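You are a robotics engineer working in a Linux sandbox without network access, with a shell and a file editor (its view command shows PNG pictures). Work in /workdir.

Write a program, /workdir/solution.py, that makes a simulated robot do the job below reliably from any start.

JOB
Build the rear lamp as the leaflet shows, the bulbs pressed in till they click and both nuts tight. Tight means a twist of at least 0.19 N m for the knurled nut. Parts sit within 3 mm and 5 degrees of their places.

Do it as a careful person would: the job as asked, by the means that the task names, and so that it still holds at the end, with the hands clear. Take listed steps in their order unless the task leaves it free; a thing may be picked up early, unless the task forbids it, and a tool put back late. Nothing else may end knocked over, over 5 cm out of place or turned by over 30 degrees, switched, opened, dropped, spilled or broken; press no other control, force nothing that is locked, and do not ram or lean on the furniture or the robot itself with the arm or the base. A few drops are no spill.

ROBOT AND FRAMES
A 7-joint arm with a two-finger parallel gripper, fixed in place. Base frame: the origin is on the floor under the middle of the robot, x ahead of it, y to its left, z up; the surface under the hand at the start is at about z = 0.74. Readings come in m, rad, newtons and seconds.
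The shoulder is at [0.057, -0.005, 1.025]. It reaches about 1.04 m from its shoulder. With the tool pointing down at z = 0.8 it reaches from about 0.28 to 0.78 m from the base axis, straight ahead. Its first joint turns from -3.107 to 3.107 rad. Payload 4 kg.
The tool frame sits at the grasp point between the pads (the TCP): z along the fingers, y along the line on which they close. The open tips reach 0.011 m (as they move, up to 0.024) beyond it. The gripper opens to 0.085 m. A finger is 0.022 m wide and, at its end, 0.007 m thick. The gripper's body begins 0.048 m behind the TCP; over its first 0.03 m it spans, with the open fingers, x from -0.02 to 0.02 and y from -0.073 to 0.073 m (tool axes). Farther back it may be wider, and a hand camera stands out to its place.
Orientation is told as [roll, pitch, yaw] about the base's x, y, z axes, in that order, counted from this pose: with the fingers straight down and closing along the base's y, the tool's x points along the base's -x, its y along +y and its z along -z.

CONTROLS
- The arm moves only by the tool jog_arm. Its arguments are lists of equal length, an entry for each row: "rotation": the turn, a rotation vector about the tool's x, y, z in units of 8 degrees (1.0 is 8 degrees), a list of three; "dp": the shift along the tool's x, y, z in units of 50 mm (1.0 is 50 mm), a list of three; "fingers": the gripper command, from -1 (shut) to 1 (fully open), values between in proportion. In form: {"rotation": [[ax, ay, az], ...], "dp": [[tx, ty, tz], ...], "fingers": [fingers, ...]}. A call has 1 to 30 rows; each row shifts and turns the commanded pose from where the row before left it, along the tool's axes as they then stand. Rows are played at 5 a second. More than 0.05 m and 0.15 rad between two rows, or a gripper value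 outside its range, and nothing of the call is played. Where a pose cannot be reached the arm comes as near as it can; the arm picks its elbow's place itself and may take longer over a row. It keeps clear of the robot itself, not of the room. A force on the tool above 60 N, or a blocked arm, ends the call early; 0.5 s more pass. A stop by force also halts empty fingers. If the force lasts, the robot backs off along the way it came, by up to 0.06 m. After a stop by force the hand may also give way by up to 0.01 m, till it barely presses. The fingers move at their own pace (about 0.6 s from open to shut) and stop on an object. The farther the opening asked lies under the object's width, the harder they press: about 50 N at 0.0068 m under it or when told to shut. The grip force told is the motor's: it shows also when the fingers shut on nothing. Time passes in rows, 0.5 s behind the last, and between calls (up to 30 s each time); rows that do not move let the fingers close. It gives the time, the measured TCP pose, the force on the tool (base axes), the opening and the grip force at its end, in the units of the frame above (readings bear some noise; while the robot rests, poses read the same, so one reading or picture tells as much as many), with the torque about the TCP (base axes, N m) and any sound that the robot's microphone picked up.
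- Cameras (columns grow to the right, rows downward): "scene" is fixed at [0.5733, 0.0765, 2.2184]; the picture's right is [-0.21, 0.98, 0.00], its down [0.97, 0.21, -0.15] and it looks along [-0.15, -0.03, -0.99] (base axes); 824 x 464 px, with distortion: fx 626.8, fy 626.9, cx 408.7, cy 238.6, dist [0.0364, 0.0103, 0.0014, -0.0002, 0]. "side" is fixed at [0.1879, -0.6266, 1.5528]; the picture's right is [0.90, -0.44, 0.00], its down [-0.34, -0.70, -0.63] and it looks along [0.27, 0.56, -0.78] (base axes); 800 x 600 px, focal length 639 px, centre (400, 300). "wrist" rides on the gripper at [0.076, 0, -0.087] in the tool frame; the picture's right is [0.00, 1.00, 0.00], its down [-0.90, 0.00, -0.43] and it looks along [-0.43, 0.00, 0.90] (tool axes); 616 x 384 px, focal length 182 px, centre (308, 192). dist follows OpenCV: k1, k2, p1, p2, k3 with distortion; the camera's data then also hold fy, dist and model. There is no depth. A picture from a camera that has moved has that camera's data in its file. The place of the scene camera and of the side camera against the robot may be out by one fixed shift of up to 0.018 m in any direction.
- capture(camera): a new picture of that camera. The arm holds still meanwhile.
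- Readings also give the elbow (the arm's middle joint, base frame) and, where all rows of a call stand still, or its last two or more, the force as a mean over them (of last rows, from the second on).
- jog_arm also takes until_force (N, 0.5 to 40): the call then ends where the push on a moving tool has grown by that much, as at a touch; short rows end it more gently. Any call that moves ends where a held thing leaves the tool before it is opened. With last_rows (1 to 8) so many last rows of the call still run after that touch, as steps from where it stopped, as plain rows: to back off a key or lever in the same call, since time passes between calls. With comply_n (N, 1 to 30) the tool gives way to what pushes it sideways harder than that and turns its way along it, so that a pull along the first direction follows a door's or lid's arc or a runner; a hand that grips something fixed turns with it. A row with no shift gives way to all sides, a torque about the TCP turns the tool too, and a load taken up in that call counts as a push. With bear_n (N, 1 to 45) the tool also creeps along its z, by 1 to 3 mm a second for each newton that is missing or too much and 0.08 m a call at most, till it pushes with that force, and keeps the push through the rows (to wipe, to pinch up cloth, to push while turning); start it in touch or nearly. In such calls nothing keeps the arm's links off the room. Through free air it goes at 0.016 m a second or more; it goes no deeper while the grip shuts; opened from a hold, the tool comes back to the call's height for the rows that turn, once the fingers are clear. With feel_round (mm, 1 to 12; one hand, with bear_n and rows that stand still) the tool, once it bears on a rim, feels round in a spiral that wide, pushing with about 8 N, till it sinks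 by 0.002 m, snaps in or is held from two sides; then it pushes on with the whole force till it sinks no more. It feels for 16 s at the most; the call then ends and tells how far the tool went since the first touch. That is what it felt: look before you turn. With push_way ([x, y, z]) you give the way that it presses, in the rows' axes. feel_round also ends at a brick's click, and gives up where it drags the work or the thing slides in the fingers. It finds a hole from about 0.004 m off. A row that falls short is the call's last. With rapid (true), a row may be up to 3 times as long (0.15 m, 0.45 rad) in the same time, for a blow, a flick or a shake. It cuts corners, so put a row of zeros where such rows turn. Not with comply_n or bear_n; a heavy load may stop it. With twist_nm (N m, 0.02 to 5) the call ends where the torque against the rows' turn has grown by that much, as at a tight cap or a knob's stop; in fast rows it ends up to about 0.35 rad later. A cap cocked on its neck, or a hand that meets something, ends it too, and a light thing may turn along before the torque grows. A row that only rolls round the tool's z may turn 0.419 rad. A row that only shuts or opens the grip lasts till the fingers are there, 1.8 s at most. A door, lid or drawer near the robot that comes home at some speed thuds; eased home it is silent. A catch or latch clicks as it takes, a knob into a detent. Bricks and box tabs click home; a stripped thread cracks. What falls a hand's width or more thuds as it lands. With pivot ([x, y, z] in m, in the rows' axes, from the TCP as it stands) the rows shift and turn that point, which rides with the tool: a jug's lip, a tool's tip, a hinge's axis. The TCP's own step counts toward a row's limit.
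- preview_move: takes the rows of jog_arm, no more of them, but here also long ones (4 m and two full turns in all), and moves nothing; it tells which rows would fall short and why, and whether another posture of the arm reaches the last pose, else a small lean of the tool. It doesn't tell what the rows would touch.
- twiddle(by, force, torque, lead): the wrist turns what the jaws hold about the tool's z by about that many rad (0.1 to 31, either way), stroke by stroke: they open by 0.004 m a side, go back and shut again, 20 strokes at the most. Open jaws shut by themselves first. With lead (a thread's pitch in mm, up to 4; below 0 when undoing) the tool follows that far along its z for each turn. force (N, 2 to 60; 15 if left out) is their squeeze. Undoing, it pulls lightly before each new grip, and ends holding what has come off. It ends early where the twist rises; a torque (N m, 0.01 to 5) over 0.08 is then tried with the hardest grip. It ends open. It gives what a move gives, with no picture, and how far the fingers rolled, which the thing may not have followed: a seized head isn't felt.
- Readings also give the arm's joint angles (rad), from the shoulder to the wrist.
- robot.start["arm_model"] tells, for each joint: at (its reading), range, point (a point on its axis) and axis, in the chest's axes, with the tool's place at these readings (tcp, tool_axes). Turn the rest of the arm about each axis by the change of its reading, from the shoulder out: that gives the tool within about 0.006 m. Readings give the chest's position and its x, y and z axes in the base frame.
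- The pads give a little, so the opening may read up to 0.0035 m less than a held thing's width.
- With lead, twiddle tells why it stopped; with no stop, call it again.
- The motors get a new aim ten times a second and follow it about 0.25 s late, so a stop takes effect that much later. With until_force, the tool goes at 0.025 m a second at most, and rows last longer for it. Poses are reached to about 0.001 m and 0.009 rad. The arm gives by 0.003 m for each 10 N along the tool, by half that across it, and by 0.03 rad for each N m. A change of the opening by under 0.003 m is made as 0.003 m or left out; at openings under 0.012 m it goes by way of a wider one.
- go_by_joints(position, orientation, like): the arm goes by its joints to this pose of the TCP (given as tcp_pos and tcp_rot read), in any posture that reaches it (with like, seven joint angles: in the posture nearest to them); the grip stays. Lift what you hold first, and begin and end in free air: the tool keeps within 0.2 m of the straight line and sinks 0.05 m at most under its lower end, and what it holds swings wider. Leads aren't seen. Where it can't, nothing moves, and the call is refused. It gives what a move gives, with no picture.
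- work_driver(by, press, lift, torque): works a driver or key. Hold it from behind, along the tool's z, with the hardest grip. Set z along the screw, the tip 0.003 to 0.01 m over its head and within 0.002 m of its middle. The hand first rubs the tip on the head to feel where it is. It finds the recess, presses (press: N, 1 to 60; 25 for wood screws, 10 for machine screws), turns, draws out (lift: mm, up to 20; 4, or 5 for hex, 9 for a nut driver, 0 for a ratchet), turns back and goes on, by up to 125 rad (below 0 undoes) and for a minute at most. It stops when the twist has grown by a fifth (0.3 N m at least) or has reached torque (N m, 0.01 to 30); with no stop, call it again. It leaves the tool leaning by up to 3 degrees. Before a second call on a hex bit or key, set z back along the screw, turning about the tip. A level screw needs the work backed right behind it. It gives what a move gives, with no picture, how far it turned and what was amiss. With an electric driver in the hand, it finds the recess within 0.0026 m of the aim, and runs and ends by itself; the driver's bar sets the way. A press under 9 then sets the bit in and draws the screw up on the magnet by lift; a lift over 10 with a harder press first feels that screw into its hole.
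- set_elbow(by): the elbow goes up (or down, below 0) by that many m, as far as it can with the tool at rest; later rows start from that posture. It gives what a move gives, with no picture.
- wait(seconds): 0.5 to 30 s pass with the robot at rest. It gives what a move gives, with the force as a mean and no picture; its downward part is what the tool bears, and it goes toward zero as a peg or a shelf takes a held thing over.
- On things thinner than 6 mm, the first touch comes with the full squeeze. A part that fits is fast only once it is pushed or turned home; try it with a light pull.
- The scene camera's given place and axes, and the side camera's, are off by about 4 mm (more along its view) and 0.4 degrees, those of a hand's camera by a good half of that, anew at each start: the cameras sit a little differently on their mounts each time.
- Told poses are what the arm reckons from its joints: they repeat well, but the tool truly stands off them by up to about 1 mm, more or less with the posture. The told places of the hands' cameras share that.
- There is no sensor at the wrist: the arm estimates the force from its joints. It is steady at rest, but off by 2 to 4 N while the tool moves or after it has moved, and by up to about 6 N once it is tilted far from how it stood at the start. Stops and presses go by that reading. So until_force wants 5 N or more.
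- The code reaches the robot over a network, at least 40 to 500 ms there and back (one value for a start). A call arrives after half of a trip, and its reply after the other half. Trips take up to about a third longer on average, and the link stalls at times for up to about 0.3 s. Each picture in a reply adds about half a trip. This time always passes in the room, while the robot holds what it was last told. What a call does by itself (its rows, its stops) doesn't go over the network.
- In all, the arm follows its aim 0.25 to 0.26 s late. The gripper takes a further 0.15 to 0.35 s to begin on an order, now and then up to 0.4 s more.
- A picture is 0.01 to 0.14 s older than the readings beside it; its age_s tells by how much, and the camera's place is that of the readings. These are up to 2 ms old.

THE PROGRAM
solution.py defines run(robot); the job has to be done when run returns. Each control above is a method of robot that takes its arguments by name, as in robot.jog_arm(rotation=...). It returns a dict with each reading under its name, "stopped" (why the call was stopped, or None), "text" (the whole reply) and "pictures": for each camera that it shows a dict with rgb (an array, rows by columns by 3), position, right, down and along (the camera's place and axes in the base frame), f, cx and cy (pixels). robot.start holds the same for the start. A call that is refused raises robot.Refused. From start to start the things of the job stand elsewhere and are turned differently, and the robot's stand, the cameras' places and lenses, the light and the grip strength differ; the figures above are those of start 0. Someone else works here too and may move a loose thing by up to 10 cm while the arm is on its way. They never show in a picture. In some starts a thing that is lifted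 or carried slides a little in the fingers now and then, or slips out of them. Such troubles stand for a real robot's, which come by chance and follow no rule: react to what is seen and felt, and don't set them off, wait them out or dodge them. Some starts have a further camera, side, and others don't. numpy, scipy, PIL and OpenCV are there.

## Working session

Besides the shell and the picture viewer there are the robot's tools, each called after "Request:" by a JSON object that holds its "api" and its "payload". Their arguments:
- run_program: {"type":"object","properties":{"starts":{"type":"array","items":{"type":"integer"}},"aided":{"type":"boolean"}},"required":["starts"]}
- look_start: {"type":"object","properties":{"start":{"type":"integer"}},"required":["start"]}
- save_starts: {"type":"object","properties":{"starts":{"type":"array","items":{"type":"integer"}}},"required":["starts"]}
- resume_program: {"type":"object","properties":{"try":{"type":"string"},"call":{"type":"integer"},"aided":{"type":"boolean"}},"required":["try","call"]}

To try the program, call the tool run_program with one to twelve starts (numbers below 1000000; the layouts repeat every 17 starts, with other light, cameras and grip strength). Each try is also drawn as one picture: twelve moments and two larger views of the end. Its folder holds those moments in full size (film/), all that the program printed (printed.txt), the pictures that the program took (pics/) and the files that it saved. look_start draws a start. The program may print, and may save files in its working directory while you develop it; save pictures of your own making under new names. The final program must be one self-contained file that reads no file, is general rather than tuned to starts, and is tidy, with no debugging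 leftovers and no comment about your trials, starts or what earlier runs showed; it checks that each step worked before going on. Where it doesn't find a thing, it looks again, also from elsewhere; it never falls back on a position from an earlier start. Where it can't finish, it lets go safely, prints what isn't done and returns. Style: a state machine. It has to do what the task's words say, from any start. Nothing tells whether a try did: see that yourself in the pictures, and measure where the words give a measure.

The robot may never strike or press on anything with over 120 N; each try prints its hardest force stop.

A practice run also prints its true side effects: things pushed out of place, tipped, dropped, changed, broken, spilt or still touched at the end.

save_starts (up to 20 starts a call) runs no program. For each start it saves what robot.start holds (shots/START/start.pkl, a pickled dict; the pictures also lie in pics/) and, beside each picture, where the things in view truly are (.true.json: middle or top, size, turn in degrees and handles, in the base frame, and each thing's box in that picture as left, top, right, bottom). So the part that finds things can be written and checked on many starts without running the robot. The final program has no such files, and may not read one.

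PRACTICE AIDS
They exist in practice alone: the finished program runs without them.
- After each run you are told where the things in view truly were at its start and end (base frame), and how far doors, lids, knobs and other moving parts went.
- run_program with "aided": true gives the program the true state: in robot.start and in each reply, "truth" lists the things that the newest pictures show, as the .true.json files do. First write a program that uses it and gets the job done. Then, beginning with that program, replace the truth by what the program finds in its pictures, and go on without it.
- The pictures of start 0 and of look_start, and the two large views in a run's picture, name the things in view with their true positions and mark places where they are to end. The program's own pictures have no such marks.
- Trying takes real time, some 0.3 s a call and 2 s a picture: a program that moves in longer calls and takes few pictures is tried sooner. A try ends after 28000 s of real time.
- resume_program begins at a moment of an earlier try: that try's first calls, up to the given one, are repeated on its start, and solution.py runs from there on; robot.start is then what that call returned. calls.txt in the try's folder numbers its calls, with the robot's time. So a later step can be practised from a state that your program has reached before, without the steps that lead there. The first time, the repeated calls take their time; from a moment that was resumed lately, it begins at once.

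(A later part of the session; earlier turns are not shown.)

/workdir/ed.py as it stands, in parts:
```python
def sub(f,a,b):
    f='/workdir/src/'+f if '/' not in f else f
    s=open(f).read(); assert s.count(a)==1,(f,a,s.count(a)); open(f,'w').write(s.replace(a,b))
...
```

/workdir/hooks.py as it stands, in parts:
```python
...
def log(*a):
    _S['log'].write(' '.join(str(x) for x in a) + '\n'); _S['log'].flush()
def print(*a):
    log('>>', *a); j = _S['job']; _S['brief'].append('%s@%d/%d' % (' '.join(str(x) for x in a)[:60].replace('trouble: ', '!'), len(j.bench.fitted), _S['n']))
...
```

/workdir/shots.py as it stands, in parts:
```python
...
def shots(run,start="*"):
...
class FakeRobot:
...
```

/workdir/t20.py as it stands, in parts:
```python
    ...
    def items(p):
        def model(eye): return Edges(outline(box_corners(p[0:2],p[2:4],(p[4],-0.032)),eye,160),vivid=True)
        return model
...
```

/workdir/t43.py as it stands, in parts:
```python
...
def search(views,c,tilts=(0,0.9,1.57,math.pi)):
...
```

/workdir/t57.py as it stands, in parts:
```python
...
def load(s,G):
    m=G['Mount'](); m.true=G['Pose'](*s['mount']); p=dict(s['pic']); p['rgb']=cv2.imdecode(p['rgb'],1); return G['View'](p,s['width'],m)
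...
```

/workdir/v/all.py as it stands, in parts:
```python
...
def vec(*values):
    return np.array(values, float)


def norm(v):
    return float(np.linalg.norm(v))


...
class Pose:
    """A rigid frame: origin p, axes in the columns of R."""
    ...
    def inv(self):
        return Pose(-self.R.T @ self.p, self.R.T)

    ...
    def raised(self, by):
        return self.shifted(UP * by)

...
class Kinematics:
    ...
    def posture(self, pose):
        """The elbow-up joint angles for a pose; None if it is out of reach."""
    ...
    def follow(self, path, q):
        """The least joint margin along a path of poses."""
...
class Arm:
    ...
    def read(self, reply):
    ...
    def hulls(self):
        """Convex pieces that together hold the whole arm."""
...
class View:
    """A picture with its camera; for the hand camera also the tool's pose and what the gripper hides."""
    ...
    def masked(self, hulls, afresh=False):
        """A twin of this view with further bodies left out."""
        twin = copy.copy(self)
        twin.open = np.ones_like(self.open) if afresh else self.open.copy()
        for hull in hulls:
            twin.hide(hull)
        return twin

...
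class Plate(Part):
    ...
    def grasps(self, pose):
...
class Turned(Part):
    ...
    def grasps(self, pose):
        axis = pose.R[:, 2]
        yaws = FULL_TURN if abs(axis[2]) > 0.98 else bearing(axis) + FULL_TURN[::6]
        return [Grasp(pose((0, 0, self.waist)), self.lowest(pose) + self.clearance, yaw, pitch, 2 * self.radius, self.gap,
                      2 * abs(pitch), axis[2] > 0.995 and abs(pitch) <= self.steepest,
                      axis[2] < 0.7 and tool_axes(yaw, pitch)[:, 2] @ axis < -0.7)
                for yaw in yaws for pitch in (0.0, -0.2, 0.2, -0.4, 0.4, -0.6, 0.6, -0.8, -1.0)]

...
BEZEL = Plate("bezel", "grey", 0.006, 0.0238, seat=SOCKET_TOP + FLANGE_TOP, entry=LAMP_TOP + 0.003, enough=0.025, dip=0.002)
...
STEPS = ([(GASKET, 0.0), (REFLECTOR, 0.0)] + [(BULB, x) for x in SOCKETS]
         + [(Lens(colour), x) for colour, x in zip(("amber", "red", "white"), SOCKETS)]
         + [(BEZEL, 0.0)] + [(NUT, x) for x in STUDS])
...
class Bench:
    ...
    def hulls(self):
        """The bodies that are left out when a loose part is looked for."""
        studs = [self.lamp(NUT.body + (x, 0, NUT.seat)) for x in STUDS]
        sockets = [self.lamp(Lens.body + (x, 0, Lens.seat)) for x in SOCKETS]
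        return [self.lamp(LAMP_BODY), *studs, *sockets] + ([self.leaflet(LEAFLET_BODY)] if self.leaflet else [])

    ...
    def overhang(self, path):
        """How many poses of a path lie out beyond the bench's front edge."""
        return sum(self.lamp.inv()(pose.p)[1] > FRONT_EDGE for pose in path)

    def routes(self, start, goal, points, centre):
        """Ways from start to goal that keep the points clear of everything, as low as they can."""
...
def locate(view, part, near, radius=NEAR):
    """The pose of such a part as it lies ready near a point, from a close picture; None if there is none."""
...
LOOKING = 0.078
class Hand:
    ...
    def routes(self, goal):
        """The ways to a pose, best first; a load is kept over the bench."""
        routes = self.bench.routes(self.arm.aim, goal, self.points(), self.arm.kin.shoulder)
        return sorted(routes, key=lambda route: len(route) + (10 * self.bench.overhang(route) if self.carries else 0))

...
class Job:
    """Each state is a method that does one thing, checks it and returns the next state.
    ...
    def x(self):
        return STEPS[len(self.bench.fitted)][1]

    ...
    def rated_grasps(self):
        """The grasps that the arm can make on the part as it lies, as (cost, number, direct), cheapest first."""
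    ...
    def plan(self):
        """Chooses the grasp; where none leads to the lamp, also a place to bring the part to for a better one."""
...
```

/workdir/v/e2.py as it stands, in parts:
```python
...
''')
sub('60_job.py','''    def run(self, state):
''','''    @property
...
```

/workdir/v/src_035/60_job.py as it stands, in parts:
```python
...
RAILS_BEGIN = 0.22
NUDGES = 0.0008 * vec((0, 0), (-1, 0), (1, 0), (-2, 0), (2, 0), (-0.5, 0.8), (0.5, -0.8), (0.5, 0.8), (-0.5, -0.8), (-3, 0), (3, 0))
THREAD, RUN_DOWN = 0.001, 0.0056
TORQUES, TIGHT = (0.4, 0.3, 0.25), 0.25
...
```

```bash
cd /workdir && cat > t65.py <<'E'
from shots import *
import json
first,snaps=pickle.load(open('runs/036_start200/snaps.pkl','rb'))
S=[s for s in pickle.load(open('runs/036_start200/shots.pkl','rb')) if s['step']==8][0]
d='runs/035_start200/pics/'
def pic(n):
    p=json.load(open(d+n+'.json')); p['rgb']=cv2.cvtColor(cv2.imread(d+n+'.png'),cv2.COLOR_BGR2RGB); return p
R=FakeRobot(); R.start=first; j=Job(R); h=j.hand; h.mount.true=Pose(*S['mount'])
j.bench.lamp=Pose(*S['lamp']); j.bench.leaflet=Pose(*S['leaflet']); j.bench.fitted=STEPS[:8]
import os; print([f for f in sorted(os.listdir(d)) if f.endswith('png') and 565<=int(f.split('_')[0])<=586])
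j.view=View(pic('565_wrist'),LOOKING,h.mount); v2=View(pic('568_wrist'),LOOKING,h.mount)
j.pose=locate(j.view.masked(j.bench.hulls()),BEZEL,vec(0.45,0.25,0.74)); print(j.pose.p,j.pose.yaw)
j.arm.joints=j.kin.posture(v2.tool)
def look_round():
    return {n.split('_')[1]:View(pic(n)).masked(j.arm.hulls()) for n in('569_scene','570_side')}
h.look_round=look_round
print(j.plan().__name__,j.choice,j.resting_place and (j.resting_place.p,j.resting_place.yaw))
g=BEZEL.grasps(j.pose)[j.choice]; print(g.tool.p,g.tool.yaw,g.width)
print([(round(c,2),n,dr,BEZEL.grasps(j.pose)[n].width) for c,n,dr in j.rated_grasps()[:10]])
j.arm.aim=j.arm.pose=g.tool.raised(0.03); j.arm.joints=j.kin.posture(j.arm.aim); j.arm.width=j.arm.load_width=g.width
h.part=BEZEL; h.held=g.tool.inv()@j.pose
goal=(j.resting_place@h.held.inv()).raised(0.03); L=j.bench.lamp.inv()
print(j.arm.joints)
for r in h.routes(goal)[:5]:
    print(len(r),j.bench.overhang(r),round(j.kin.follow(r,j.arm.joints),2)); print('    ',[((p.p*1000).round().astype(int).tolist(),round(p.yaw,1)) for p in r[::3]])
E
python3 t65.py
```

```text
['565_wrist.png', '568_wrist.png', '569_scene.png', '570_side.png', '573_wrist.png', '577_wrist.png', '586_wrist.png']
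[0.4481 0.2435 0.7399] 1.5090078447092556
take 112 (array([ 0.7494, -0.0502,  0.74  ]), 2.556205395905853)
[0.45   0.2745 0.7652] 3.079804171504152 0.018399999999999996
[(np.float64(2.12), 232, False, 0.0), (3.51, 112, False, 0.018399999999999996), (3.51, 228, False, 0.018399999999999996), (np.float64(3.67), 224, False, 0.018399999999999996), (np.float64(3.67), 108, False, 0.018399999999999996), (5.13, 113, False, 0.018399999999999996), (5.35, 109, False, 0.018399999999999996), (np.float64(6.23), 229, False, 0.018399999999999996)]
[0.6106 0.7076 0.     1.7302 0.0001 0.7038 2.4691]
17 0 -1.02
     [([450, 274, 825], 3.1), ([498, 250, 855], -3.1), ([566, 200, 855], -2.8), ([628, 136, 855], -2.6), ([682, 57, 855], -2.4), ([724, -33, 813], -2.2)]
22 0 -1.01
     [([450, 274, 825], 3.1), ([460, 226, 855], -3.0), ([474, 182, 855], -2.9), ([500, 143, 855], -2.7), ([543, 106, 855], -2.6), ([603, 63, 855], -2.4), ([675, 10, 855], -2.3), ([724, -33, 795], -2.2)]
37 0 -1.01
     [([450, 274, 813], 3.1), ([417, 222, 813], -3.1), ([429, 201, 813], -3.0), ([440, 180, 855], -2.9), ([449, 158, 855], -2.8), ([457, 136, 855], -2.8), ([465, 113, 855], -2.7), ([470, 90, 855], -2.6), ([475, 66, 855], -2.5), ([482, 43, 825], -2.4), ([567, 23, 855], -2.3), ([660, -7, 855], -2.2), ([724, -33, 795], -2.2)]
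47 0 0.56
     [([450, 274, 825], 3.1), ([430, 244, 855], 2.8), ([421, 215, 855], 2.5), ([430, 199, 855], 2.1), ([439, 182, 855], 1.8), ([446, 164, 855], 1.4), ([454, 147, 855], 1.1), ([460, 129, 855], 0.7), ([465, 111, 855], 0.3), ([470, 92, 855], -0.0), ([473, 74, 855], -0.4), ([476, 55, 855], -0.7), ([505, 38, 855], -1.1), ([574, 21, 831], -1.4), ([648, -3, 813], -1.8), ([724, -33, 813], -2.2)]
49 0 0.18
     [([450, 274, 825], 3.1), ([453, 259, 855], 2.8), ([458, 237, 855], 2.5), ([463, 216, 855], 2.1), ([468, 196, 855], 1.8), ([476, 177, 855], 1.4), ([487, 159, 855], 1.1), ([501, 142, 855], 0.7), ([518, 125, 855], 0.3), ([540, 108, 855], -0.0), ([565, 90, 918], -0.4), ([593, 70, 1008], -0.7), ([624, 49, 1068], -1.1), ([657, 24, 1068], -1.4), ([690, -3, 978], -1.8), ([724, -33, 888], -2.2), ([724, -33, 795], -2.2)]
```

```bash
cd /workdir && cat > t66.py <<'E'
import glob,re,collections,numpy as np
R=collections.defaultdict(list); N=collections.Counter()
for d in sorted(glob.glob('runs/02[4-9]_*')+glob.glob('runs/03[0-6]_*')):
    try: L=open(d+'/log.txt').read().split('\n')
    except: continue
    last=None
    def flush():
        if last: N[last[0]]+=1; R[last[0]].append(last[1:])
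    for l in L:
        m=re.match(r'\[(\w+)\] step (\d+)',l)
        if m:
            state,step=m[1],int(m[2])
            if state in('take','report'): flush(); last=None
        m=re.search(r'held \[(.*?)\] now .* TRUE \[(.*?)\] (\d+)',l)
        if m:
            t=np.array(m[2].split(),float)
            if np.linalg.norm(t)<40: last=(('gasket','refl','bulb','bulb','bulb','lens','lens','lens','bezel','nut','nut')[step],round(float(t[2]),1),int(m[3]))
for k,v in R.items():
    print(k,N[k],'median',np.median([x[0] for x in v]),sorted(x for x in v if x[0]>2.5))
E
python3 t66.py
```

```text
bezel 61 median 0.8 [(2.7, 0), (2.9, 0), (3.1, 0), (3.1, 0), (3.3, 0), (3.9, 0), (4.7, 0), (6.2, 0), (7.5, 0)]
nut 132 median -0.3 [(2.9, 0), (2.9, 1)]
lens 182 median 0.2 [(3.7, 1), (6.7, 0)]
gasket 61 median 0.7 []
refl 60 median 0.95 [(2.6, 0), (2.8, 0), (2.8, 0), (3.0, 0), (3.2, 0), (3.3, 0), (4.3, 0), (4.7, 0), (4.7, 0), (6.3, 0)]
bulb 182 median 1.15 [(2.6, 1), (2.6, 3), (2.7, 0), (2.7, 1), (2.7, 2), (2.7, 2), (2.8, 1), (3.1, 0), (3.1, 6), (3.3, 1), (4.0, 2)]
```

```bash
cd /workdir && cat stats.py | head -40; python3 stats.py 036; awk '/\[find\] step 3/{f=1} /\[find\] step 4/{f=0} f' runs/036_start112/log.txt | cut -c1-190 | head -70
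```

```text
import sys,glob,re,collections
for d in sorted(glob.glob(f'runs/{int(sys.argv[1]):03d}_*'),key=lambda d:int(d.split('start')[1])):
    L=[(m.group(1),int(m.group(2)),int(m.group(3)),int(m.group(4))) for m in re.finditer(r'^\[(\w+)\] step (\d+) call (\d+) shot \d+ t=(\d+)',open(d+'/log.txt').read(),re.M)]
    J=[int(l.split()[0]) for l in open(d+'/calls.txt') if 'go_by' in l]
    where=[next((f'{s}{k}' for s,k,c,t in L[::-1] if c<j),'') for j in J][2:]
    ins=collections.Counter(k for s,k,c,t in L if s=='insert'); lay=collections.Counter(k for s,k,c,t in L if s=='lay_down')
    print(d[9:],'inserts',''.join(str(min(ins[k],9)) for k in range(11)),'lay',''.join(str(min(lay[k],9)) for k in range(11)),'joints',' '.join(where))
start107 inserts 11111111312 lay 00001000000 joints survey0
start108 inserts 11211111111 lay 00111000100 joints survey0
start109 inserts 11111111111 lay 00101000000 joints survey0
start110 inserts 11111311611 lay 00000000100 joints survey0
start111 inserts 11111111111 lay 00111000002 joints survey0
start112 inserts 11161111111 lay 00010000000 joints survey0
start113 inserts 11111111111 lay 00111000000 joints survey0
start114 inserts 11111111211 lay 00111000010 joints survey0
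start115 inserts 11111111111 lay 00011000000 joints survey0
start116 inserts 11111111121 lay 00001000000 joints survey0
start117 inserts 11111111111 lay 00110000000 joints survey0
start200 inserts 11111111111 lay 00011000000 joints survey0
[find] step 3 call 152 shot 38 t=284 p=[0.54  0.413 0.876] q=[ 0.5  1.  -0.7  0.9  0.6  1.3 -0.3]
    found bulb [0.6874 0.3685 0.7486] tilt 1.49 [([0.475, 0.225, 0.752], 109), ([0.54, 0.412, 0.791], 0), ([0.688, 0.368, 0.749], 85)] cpu 1.1
[plan] step 3 call 162 shot 42 t=295 p=[0.701 0.282 0.844] q=[ 0.1  1.  -0.6  1.2  0.7  0.8 -0.3]
    grasp 30 cost 0.40 risk 0.00 ease 0.93 pitch 0.40 w 0.018/0.032 rest [0.6774 0.3137 0.7471] plates 0 cpu 0.2
[take] step 3 call 164 shot 44 t=295 p=[0.701 0.282 0.844] q=[ 0.1  1.  -0.6  1.2  0.7  0.8 -0.3]
      fit [  0.    0.2  -0.  -17.2  -2.2  -0. ] share 0.60 n 39
      fit [ 0.   0.6 -0.3 22.3 -2.2 -0. ] share 0.80 n 53
[lay_down] step 3 call 174 shot 46 t=314 p=[0.69  0.357 0.798] q=[ 0.2  1.2 -0.5  0.7  0.   1.2 -1.8]
      #177 jog_arm t=327 p=[0.6495, 0.3256, 0.7683] F=[-0.5, 0.0, 1.2] T=[0.33, 0.01, -0.03] w=0.0181/18 stop='touch' heard=None 
[find] step 3 call 179 shot 46 t=330 p=[0.648 0.325 0.828] q=[ 0.3  1.1 -0.7  1.2  1.1  1.1  1.5]
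    found bulb [0.6608 0.3215 0.7485] tilt 1.48 [([0.475, 0.225, 0.752], 109), ([0.54, 0.412, 0.791], 0), ([0.66, 0.321, 0.749], 85)] cpu 0.4
[plan] step 3 call 186 shot 48 t=342 p=[0.668 0.208 0.864] q=[ 0.1  1.  -0.6  0.9  0.5  1.3 -0.1]
    grasp 0 cost 0.00 risk 0.38 ease 1.00 pitch 0.79 w 0.018/0.038 rest None plates 0 cpu 0.1
[take] step 3 call 186 shot 48 t=342 p=[0.668 0.208 0.864] q=[ 0.1  1.  -0.6  0.9  0.5  1.3 -0.1]
      fit [ 0.  -0.4  2.   2.1  0.9  0. ] share 0.93 n 64
      fit [-0.   0.1 -0.3 -5.9  0.5  0. ] share 0.90 n 62
[bring] step 3 call 199 shot 50 t=362 p=[0.64  0.329 0.793] q=[ 1.   1.   0.2  1.5  1.   0.7 -2.1]
      held [-0.4 -0.  29. ] now None None  TRUE [-0.4  0.3  2. ] 3
      fit [ 0.7  0.5 -0.1 -0.   0.   0.5] share 0.82 n 109
      held [-0.4 -0.  29. ] now [1.2 0.1 1.3] 0.1 SLID TRUE [-0.1  0.2  1.3] 3
    lined up [  0.2   0.3  16.2 -16.3 -24.7  16.3]
[insert] step 3 call 211 shot 52 t=381 p=[0.524 0.361 0.831] q=[ 0.8  0.9 -0.4  1.4  1.1  1.2  0.9]
      height 16.2 (enough 8.0)
      #212 jog_arm t=383 p=[0.5235, 0.3616, 0.8286] F=[-0.8, 1.2, 1.5] T=[0.32, 0.21, 0.24] w=0.0183/18 stop='touch' heard=None 
      height 14.2 (enough 8.0)
      height 14.2 (enough 8.0)
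[bring] step 3 call 213 shot 52 t=384 p=[0.524 0.362 0.831] q=[ 0.8  0.9 -0.4  1.4  1.1  1.2  0.9]
      held [-0.4 -0.  29. ] now None None  TRUE [ 0.3 -0.3  2.3] 3
      fit [ 0.9 -0.  -0.  -0.  -0.   0.4] share 0.82 n 109
      held [-0.4 -0.  29. ] now [1.2 0.2 1.3] 0.2  TRUE [-0.   0.4  2.1] 3
    lined up [  0.8  -0.5  16.3 -15.7 -25.6  16.4]
[insert] step 3 call 224 shot 54 t=397 p=[0.524 0.362 0.831] q=[ 0.8  0.9 -0.4  1.4  1.1  1.2  0.9]
      height 16.3 (enough 8.0)
      #225 jog_arm t=400 p=[0.5242, 0.3607, 0.8279] F=[-0.9, 0.0, 0.7] T=[0.06, 0.06, 0.22] w=0.0183/18 stop='touch' heard=None 
      height 13.6 (enough 8.0)
      height 13.6 (enough 8.0)
[bring] step 3 call 226 shot 54 t=400 p=[0.525 0.362 0.831] q=[ 0.8  0.9 -0.4  1.4  1.1  1.2  0.9]
      held [-0.4 -0.  29. ] now None None  TRUE [0.1 0.3 1.8] 3
      fit [ 0.8  0.2 -0.1 -0.  -0.   0.2] share 0.85 n 112
      held [-0.4 -0.  29. ] now [1. 0. 1.] 0.4  TRUE [ 0.4 -0.6  1.7] 3
    lined up [  0.6   1.1  16.9 -16.  -23.9  16.9]
[insert] step 3 call 234 shot 56 t=410 p=[0.523 0.362 0.831] q=[ 0.8  0.9 -0.4  1.4  1.1  1.2  0.9]
      height 16.9 (enough 8.0)
      #235 jog_arm t=413 p=[0.5231, 0.3619, 0.8287] F=[-0.1, -0.3, 1.1] T=[0.43, 0.13, 0.12] w=0.0181/18 stop='touch' heard=None 
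      height 14.6 (enough 8.0)
      height 14.6 (enough 8.0)
[bring] step 3 call 236 shot 56 t=414 p=[0.523 0.362 0.831] q=[ 0.8  0.9 -0.4  1.4  1.1  1.2  0.9]
      held [-0.4 -0.  29. ] now None None  TRUE [-0.2 -0.2  1.4] 3
      fit [ 0.6  0.1 -0.1 -0.  -0.   0.2] share 0.83 n 110
      held [-0.4 -0.  29. ] now [1.2 0.2 1.2] 0.2  TRUE [0.5 0.1 1.7] 3
    lined up [  0.5  -1.3  16.3 -16.1 -26.3  16.2]
[insert] step 3 call 247 shot 58 t=427 p=[0.526 0.361 0.831] q=[ 0.8  0.9 -0.4  1.4  1.1  1.2  0.9]
      height 16.3 (enough 8.0)
      #248 jog_arm t=429 p=[0.5256, 0.3618, 0.829] F=[-1.5, 0.3, 1.6] T=[0.52, -0.17, 0.49] w=0.0181/19 stop='touch' heard=None 
      height 14.6 (enough 8.0)
      height 14.6 (enough 8.0)
[bring] step 3 call 249 shot 58 t=430 p=[0.526 0.36  0.83 ] q=[ 0.8  0.9 -0.4  1.4  1.1  1.2  0.9]
      held [-0.4 -0.  29. ] now None None  TRUE [ 0.4 -0.4  1.7] 3
      fit [ 0.6  0.1 -0.1 -0.  -0.   0.4] share 0.80 n 107
      held [-0.4 -0.  29. ] now [1.1 0.2 1.2] 0.1  TRUE [0.9 0.1 1.8] 3
    lined up [  1.3   2.1  17.4 -15.3 -22.9  17.5]
[insert] step 3 call 260 shot 60 t=443 p=[0.522 0.362 0.832] q=[ 0.8  0.9 -0.3  1.4  1.1  1.2  0.9]
      height 17.4 (enough 8.0)
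      #261 jog_arm t=446 p=[0.5221, 0.3628, 0.8289] F=[-2.2, -0.3, 1.3] T=[0.44, -0.37, 0.31] w=0.0181/18 stop='touch' heard=None 
      height 14.5 (enough 8.0)
      height 14.5 (enough 8.0)
[bring] step 3 call 262 shot 60 t=447 p=[0.523 0.362 0.832] q=[ 0.8  0.9 -0.3  1.4  1.1  1.2  0.9]
      held [-0.4 -0.  29. ] now [1.1 0.2 1.2] 0.1  TRUE [0.1 0.4 1.3] 3
      fit [ 0.6  0.3 -0.1 -0.  -0.   0.1] share 0.85 n 112
      held [-0.4 -0.  29. ] now [1.2 0.2 1.2] 0.1  TRUE [ 0.9 -0.4  1.5] 3
```

```bash
cd /workdir && awk '/\[bring\] step 8/{f=1} /\[find\] step 9/{f=0} f' runs/036_start110/log.txt | grep -v "  fit " | cut -c1-170 | head -60; echo; awk '/\[bring\] step 8/{f=1} /\[find\] step 9/{f=0} f' runs/036_start107/log.txt | grep -v "  fit " | cut -c1-170 | head -40
```

```text
[bring] step 8 call 421 shot 92 t=640 p=[0.734 0.103 0.791] q=[ 0.3  1.2  0.4  0.8 -0.4  1.3  2.1]
      held [-31.1   0.   16.7] now [ 0.3  0.1 -0.2] 0.2  TRUE [ 0.5 -1.   0.6] 0
      held [-31.1   0.   16.7] now [ 0.2  0.1 -0.2] 0.5  TRUE [ 1.1 -1.1  0.3] 0
    lined up [  0.4  -0.4  49.7 125.4   0.4  50.4]
[insert] step 8 call 433 shot 94 t=654 p=[0.541 0.381 0.841] q=[ 0.9  0.9  0.6  1.1 -0.5  1.2  1.2]
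      height 50.4 (enough 25.0)
      #434 jog_arm t=656 p=[0.541, 0.3807, 0.8412] F=[-1.0, 0.7, 0.3] T=[-0.3, -0.06, 0.14] w=0.0580/43 stop='touch' heard=None 
      held [-31.1   0.   16.7] now [ 0.3  0.1 -0.3] 0.1  TRUE [ 0.8 -1.1  0.4] 0
      height 50.5 (enough 25.0)
[bring] step 8 call 437 shot 95 t=658 p=[0.541 0.38  0.841] q=[ 0.9  0.9  0.6  1.1 -0.5  1.2  1.2]
      held [-31.1   0.   16.7] now [ 0.3  0.1 -0.2] 0.3  TRUE [ 1.2 -0.8 -0.1] 0
      held [-31.1   0.   16.7] now [ 0.3  0.1 -0.3] 0.4  TRUE [ 0.6 -0.7 -0.1] 0
    lined up [ -0.4  -0.4  50.1 124.6  -0.2  49.7]
[insert] step 8 call 448 shot 97 t=668 p=[0.541 0.38  0.841] q=[ 0.9  0.9  0.6  1.1 -0.5  1.2  1.2]
      height 50.4 (enough 25.0)
      #449 jog_arm t=670 p=[0.5412, 0.3799, 0.8411] F=[-0.9, 1.1, 0.3] T=[-0.14, 0.0, 0.08] w=0.0580/44 stop='touch' heard=None 
      held [-31.1   0.   16.7] now [ 0.3  0.  -0.3] 0.1  TRUE [ 1.2 -0.1 -0.1] 0
      height 49.9 (enough 25.0)
[bring] step 8 call 452 shot 98 t=672 p=[0.541 0.38  0.841] q=[ 0.9  0.9  0.6  1.1 -0.5  1.2  1.2]
      held [-31.1   0.   16.7] now [ 0.3  0.  -0.2] 0.3  TRUE [ 1.4 -1.   0.2] 0
      held [-31.1   0.   16.7] now [ 0.3  0.1 -0.2] 0.3  TRUE [ 0.3 -0.4 -0.1] 0
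    lined up [  0.9   0.2  49.8 125.9  -0.5  50. ]
[insert] step 8 call 463 shot 100 t=683 p=[0.541 0.381 0.841] q=[ 0.9  0.9  0.6  1.1 -0.5  1.2  1.2]
      height 50.0 (enough 25.0)
      #464 jog_arm t=685 p=[0.5404, 0.3812, 0.8409] F=[-2.9, 0.2, 3.0] T=[-0.07, -0.39, 0.15] w=0.0580/44 stop='touch' heard=None 
      held [-31.1   0.   16.7] now [ 0.3  0.1 -0.2] 0.3  TRUE [ 1.  -0.1 -0.1] 0
      height 50.1 (enough 25.0)
[bring] step 8 call 467 shot 101 t=687 p=[0.541 0.381 0.841] q=[ 0.9  0.9  0.5  1.1 -0.5  1.2  1.2]
      held [-31.1   0.   16.7] now [ 0.3  0.  -0.2] 0.3  TRUE [ 1.2 -0.9 -0.2] 0
      held [-31.1   0.   16.7] now [ 0.3  0.1 -0.2] 0.5  TRUE [ 0.4 -0.8  0.6] 0
    lined up [ -2.1  -0.2  49.5 122.9   0.1  50.2]
[insert] step 8 call 478 shot 103 t=698 p=[0.541 0.378 0.841] q=[ 0.9  0.9  0.5  1.1 -0.5  1.2  1.2]
      height 50.2 (enough 25.0)
      #479 jog_arm t=700 p=[0.5412, 0.3784, 0.8402] F=[-2.8, 1.3, 1.6] T=[-0.05, -0.32, 0.1] w=0.0580/44 stop='touch' heard=None 
      held [-31.1   0.   16.7] now [ 0.4  0.  -0.6] 0.3  TRUE [ 1.  -0.3  0.7] 1
      height 50.1 (enough 25.0)
[bring] step 8 call 482 shot 104 t=702 p=[0.54  0.377 0.841] q=[ 0.9  0.9  0.5  1.1 -0.4  1.2  1.2]
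      held [-31.1   0.   16.7] now [ 0.5  0.  -0.6] 0.1  TRUE [ 0.9 -0.6  1.1] 0
      held [-31.1   0.   16.7] now [ 0.4  0.  -0.7] 0.4  TRUE [ 0.5 -0.5  0.7] 1
    lined up [  1.7  -0.1  50.2 126.7  -0.7  50. ]
[insert] step 8 call 493 shot 106 t=713 p=[0.541 0.382 0.841] q=[ 0.9  0.9  0.5  1.1 -0.4  1.2  1.2]
      height 50.3 (enough 25.0)
      #494 jog_arm t=715 p=[0.5416, 0.3825, 0.8411] F=[0.4, 0.4, 2.0] T=[-0.16, 0.23, 0.05] w=0.0580/44 stop='touch' heard=None 
      held [-31.1   0.   16.7] now [ 0.4  0.  -0.6] 0.2  TRUE [ 0.5 -0.8  1.3] 1
      height 50.3 (enough 25.0)
[bring] step 8 call 497 shot 107 t=717 p=[0.542 0.383 0.841] q=[ 0.9  0.9  0.5  1.1 -0.4  1.2  1.2]
      held [-31.1   0.   16.7] now [ 0.5  0.  -0.6] 0.2  TRUE [ 1.1 -0.3  0.8] 1
      held [-31.1   0.   16.7] now [ 0.4  0.  -0.7] 0.4  TRUE [ 1.4 -0.3  0.2] 1
    lined up [  0.    1.1  48.6 125.    1.6  48.8]
[insert] step 8 call 508 shot 109 t=728 p=[0.54  0.38  0.839] q=[ 0.9  0.9  0.5  1.1 -0.4  1.2  1.2]
      height 48.8 (enough 25.0)
      #510 jog_arm t=734 p=[0.5404, 0.3805, 0.8091] F=[-1.0, 3.1, 1.3] T=[-0.38, -0.1, 0.06] w=0.0580/43 stop='touch' heard=None 
      held [-31.1   0.   16.7] now [ 0.4  0.  -0.8] 0.4  TRUE [ 0.9 -0.3  0.7] 0
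      height 20.0 (enough 25.0)
[check] step 8 call 514 shot 110 t=737 p=[0.54  0.38  0.869] q=[ 0.9  0.9  0.5  1.1 -0.4  1.2  1.2]
    seen [-1.   0.5  1.3] 0.009 end_step
    true [[-0.6, 1.0, 20.1, 0]]

[bring] step 8 call 432 shot 96 t=688 p=[0.128 0.74  0.805] q=[ 1.3  1.2 -0.7  0.9  1.   1.   1.9]
      held [-26.6  -0.   29.2] now [0.  0.  2.8] 2.9 SLID TRUE [-0.5  0.7  3.4] 3
      held [-26.6  -0.   29.2] now [0.1 0.  2.7] 0.5  TRUE [-1.2  0.6  3.7] 0
    lined up [ -0.   -0.   48.7 125.    0.4  48.2]
[insert] step 8 call 444 shot 98 t=708 p=[0.445 0.462 0.841] q=[ 0.6  0.9 -0.1  1.2 -0.4  1.1 -1.3]
      height 49.2 (enough 25.0)
      #446 jog_arm t=713 p=[0.4455, 0.462, 0.8219] F=[1.5, -1.6, 2.8] T=[0.33, -0.19, 0.41] w=0.0580/57 stop='touch' heard=None 
      held [-26.6  -0.   29.2] now [ 1.6 -0.   5.4] 5.0 SLID TRUE [0.2 1.  5.7] 5
      height 36.8 (enough 25.0)
[bring] step 8 call 449 shot 99 t=716 p=[0.445 0.462 0.841] q=[ 0.6  0.9 -0.1  1.2 -0.4  1.1 -1.3]
      held [-26.6  -0.   29.2] now [1.5 0.  5.4] 0.2  TRUE [0.7 0.6 5.4] 0
      held [-26.6  -0.   29.2] now [1.5 0.  5.4] 0.2  TRUE [0.3 0.3 5.9] 0
    lined up [  0.9   0.3  48.7 125.9   0.6  49.1]
[insert] step 8 call 460 shot 101 t=728 p=[0.445 0.461 0.841] q=[ 0.5  0.9 -0.1  1.2 -0.4  1.1 -1.2]
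      height 49.1 (enough 25.0)
      #461 jog_arm t=730 p=[0.4459, 0.4614, 0.8366] F=[-1.1, -1.1, 0.0] T=[0.22, -0.19, -0.14] w=0.0580/57 stop='touch' heard=None 
      held [-26.6  -0.   29.2] now [1.5 0.  5.4] 0.3  TRUE [0.4 0.7 6.5] 0
      height 45.4 (enough 25.0)
[bring] step 8 call 464 shot 102 t=733 p=[0.446 0.461 0.842] q=[ 0.5  0.9 -0.1  1.2 -0.5  1.1 -1.2]
      held [-26.6  -0.   29.2] now [1.5 0.  5.4] 0.2  TRUE [0.4 1.1 6. ] 0
      held [-26.6  -0.   29.2] now [1.5 0.  5.4] 0.3  TRUE [0.6 0.7 5.5] 0
    lined up [ -0.8   0.4  48.  124.2   0.4  47.8]
[insert] step 8 call 475 shot 104 t=744 p=[0.446 0.46  0.84 ] q=[ 0.6  0.9 -0.1  1.2 -0.4  1.1 -1.2]
      height 48.2 (enough 25.0)
      #477 jog_arm t=749 p=[0.4464, 0.46, 0.8095] F=[-0.2, -2.8, 2.7] T=[0.27, -0.1, 0.09] w=0.0580/58 stop='touch' heard=None 
      held [-26.6  -0.   29.2] now [1.2 0.1 4.9] 0.2  TRUE [0.7 0.9 6.2] 0
      height 18.5 (enough 25.0)
[check] step 8 call 481 shot 105 t=753 p=[0.446 0.461 0.87 ] q=[ 0.6  0.9 -0.1  1.2 -0.4  1.2 -1.2]
    seen [ 0.  -0.4 -0.3] 0.005 end_step
    true [[0.0, 0.8, 20.1, 0]]
```

```bash
cd /workdir && awk '/\[bring\] step 5/{f=1} /\[find\] step 8/{f=0} f' runs/036_start110/log.txt | grep -v "  fit " | grep -v "^\[plan\|grasp\|^\[take\|^\[find" | cut -c1-170 | head -60
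```

```text
[bring] step 5 call 277 shot 60 t=433 p=[0.601 0.014 0.804] q=[ 0.6  1.2  1.3  1.5 -1.1  1.4 -1.3]
      held [-0.2  0.  18.1] now [-0.1 -0.  -1. ] 0.3  TRUE [-0.8 -0.7 -0.3] 0
    lined up [62.2  0.7 24.2 47.2 26.7 24.3]
[insert] step 5 call 287 shot 61 t=449 p=[0.54  0.412 0.829] q=[ 1.   1.   0.7  1.  -0.6  1.2  1.2]
      height 24.2 (enough 18.0)
      #288 jog_arm t=451 p=[0.5406, 0.4119, 0.826] F=[-0.6, 1.2, 1.3] T=[-0.11, -0.07, -0.02] w=0.0460/17 stop='touch' heard=None 
      height 21.1 (enough 18.0)
[bring] step 5 call 289 shot 61 t=452 p=[0.541 0.412 0.829] q=[ 1.   1.   0.7  1.  -0.6  1.2  1.2]
      held [-0.2  0.  18.1] now [-0.1 -0.  -0.8] 0.3  TRUE [-0.8 -0.1  0.3] 2
    lined up [61.2 -0.4 24.2 46.3 25.6 24.2]
[insert] step 5 call 294 shot 62 t=459 p=[0.541 0.411 0.829] q=[ 1.   1.   0.6  1.  -0.6  1.2  1.2]
      height 24.2 (enough 18.0)
      #295 jog_arm t=461 p=[0.5412, 0.4108, 0.8253] F=[-0.3, 0.1, 1.7] T=[-0.01, -0.02, 0.07] w=0.0460/16 stop='touch' heard=None 
      height 20.2 (enough 18.0)
[bring] step 5 call 296 shot 62 t=462 p=[0.542 0.412 0.83 ] q=[ 1.   1.   0.6  1.  -0.6  1.2  1.2]
      held [-0.2  0.  18.1] now [-0.  -0.  -0.7] 0.3  TRUE [-0.9 -0.8 -0.2] 3
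    lined up [63.2  0.3 23.7 48.2 26.3 23.7]
[insert] step 5 call 301 shot 63 t=468 p=[0.541 0.413 0.829] q=[ 1.   1.   0.6  1.  -0.6  1.2  1.2]
      height 23.7 (enough 18.0)
      height 15.0 (enough 18.0)
[check] step 5 call 305 shot 63 t=475 p=[0.541 0.413 0.876] q=[ 1.   1.   0.6  1.  -0.5  1.3  1.1]
    seen [ 0.9 -0.6  2.6] 0.007 end_step
    true [[62.4, -0.1, 30.1, 0]]
    found red lens [0.6727 0.2982 0.7535] tilt 0.00 [([0.672, 0.299, 0.756], 0)] cpu 0.7
[bring] step 6 call 325 shot 70 t=500 p=[0.673 0.299 0.804] q=[ 0.8  1.3  1.1  0.8 -1.1  1.5 -2.2]
      held [ 0.1 -0.  17.5] now [-0.1  0.  -1. ] 0.1  TRUE [-1.1 -0.  -0.1] 0
    lined up [  0.3   0.4  24.2 -14.8  26.4  24.2]
[insert] step 6 call 333 shot 71 t=514 p=[0.541 0.35  0.828] q=[ 0.9  0.9  0.6  1.2 -0.5  1.1  1.3]
      height 24.2 (enough 18.0)
      height 15.8 (enough 18.0)
[check] step 6 call 337 shot 71 t=522 p=[0.541 0.35  0.876] q=[ 0.9  0.9  0.6  1.2 -0.4  1.2  1.2]
    seen [-0.1 -0.3  3. ] 0.007 end_step
    true [[-0.6, 0.0, 30.1, 0]]
    found white lens [0.4462 0.1562 0.7536] tilt 0.00 [([0.446, 0.157, 0.756], 0)] cpu 0.8
[bring] step 7 call 358 shot 78 t=545 p=[0.446 0.156 0.804] q=[ 1.1  0.8  1.   2.  -0.9  0.9 -0. ]
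      held [-0.2  0.  17.8] now [ 0.  -0.  -0.3] 0.1  TRUE [-0.2 -0.6  0.1] 0
    lined up [-62.3   0.6  23.8 -36.3  15.6  23.7]
[insert] step 7 call 364 shot 79 t=555 p=[0.541 0.288 0.829] q=[ 0.8  0.8  0.5  1.4 -0.5  1.   1.4]
      height 23.8 (enough 18.0)
      height 14.9 (enough 18.0)
[check] step 7 call 368 shot 79 t=562 p=[0.541 0.288 0.877] q=[ 0.8  0.8  0.5  1.3 -0.4  1.1  1.3]
    seen [-0.7  0.   2.2] 0.008 end_step
    true [[-62.6, 0.2, 30.1, 0]]
```

```bash
cd /workdir && python3 - <<'E'
import glob,re,collections
H=collections.defaultdict(collections.Counter)
for d in sorted(glob.glob('runs/02[89]_*')+glob.glob('runs/03[0-6]_*')):
    try: L=re.findall(r'^\[(\w+)\] step (\d+)',open(d+'/log.txt').read(),re.M)
    except: continue
    n=0
    for (s,k),(s2,_) in zip(L,L[1:]):
        if s=='take': n=0
        if s=='insert':
            n+=1
            if s2!='bring':
                name=('gasket','refl','bulb','bulb','bulb','lens','lens','lens','bezel','nut','nut')[int(k)]; H[name][n]+=1
                if n>5: print(d,name,n,s2)
for k,v in H.items(): print(k,sorted(v.items()))
E
grep -h ">> trouble" runs/02[8]_*/log.txt runs/036_*/log.txt | sort | uniq -c
```

```text
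runs/028_start51 nut 6 run_down
runs/029_start82 gasket 7 check
runs/036_start110 bezel 6 check
runs/036_start112 bulb 6 press
gasket [(1, 55), (2, 2), (3, 2), (7, 1)]
refl [(1, 56), (2, 3), (3, 1)]
bulb [(1, 165), (2, 9), (3, 5), (4, 1), (6, 1)]
lens [(1, 174), (2, 4), (3, 3)]
bezel [(1, 50), (2, 3), (3, 4), (6, 1)]
nut [(1, 103), (2, 6), (3, 4), (5, 1), (6, 1)]
      2 >> trouble: go_by_joints was refused: it found no way there; nothing moved
      1 >> trouble: no way to take the bulb
      1 >> trouble: something is in the way at the bezel
      9 >> trouble: something is in the way at the gasket
      4 >> trouble: the amber lens is no longer where it was
      1 >> trouble: the amber lens is not in its place
      1 >> trouble: the bulb did not click
      1 >> trouble: the bulb does not go on from this hold
      2 >> trouble: the bulb is no longer where it was
      1 >> trouble: the gasket does not go on from this hold
      1 >> trouble: the nut does not go on from this hold
      1 >> trouble: the nut is no longer where it was
      2 >> trouble: the part left the fingers
      1 >> trouble: the red lens is no longer where it was
      1 >> trouble: there is no bulb in the socket
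```

```bash
cd /workdir && python3 - <<'E'
from ed import *
sub('60_job.py','''NUDGES = 0.0008 * vec((0, 0), (-1, 0), (1, 0), (-2, 0), (2, 0), (-0.5, 0.8), (0.5, -0.8), (0.5, 0.8), (-0.5, -0.8), (-3, 0), (3, 0))
''','''NUDGES = 0.0008 * vec((0, 0), (-1, 0), (1, 0), (-0.5, 0.8), (0.5, -0.8), (-2, 0), (2, 0), (0.5, 0.8), (-0.5, -0.8),
                      (0, 1.8), (0, -1.8), (-3, 0), (3, 0))
''')
E
./build.sh hooks.py; cp -r src v/src_037
```

```text
(no output)
```

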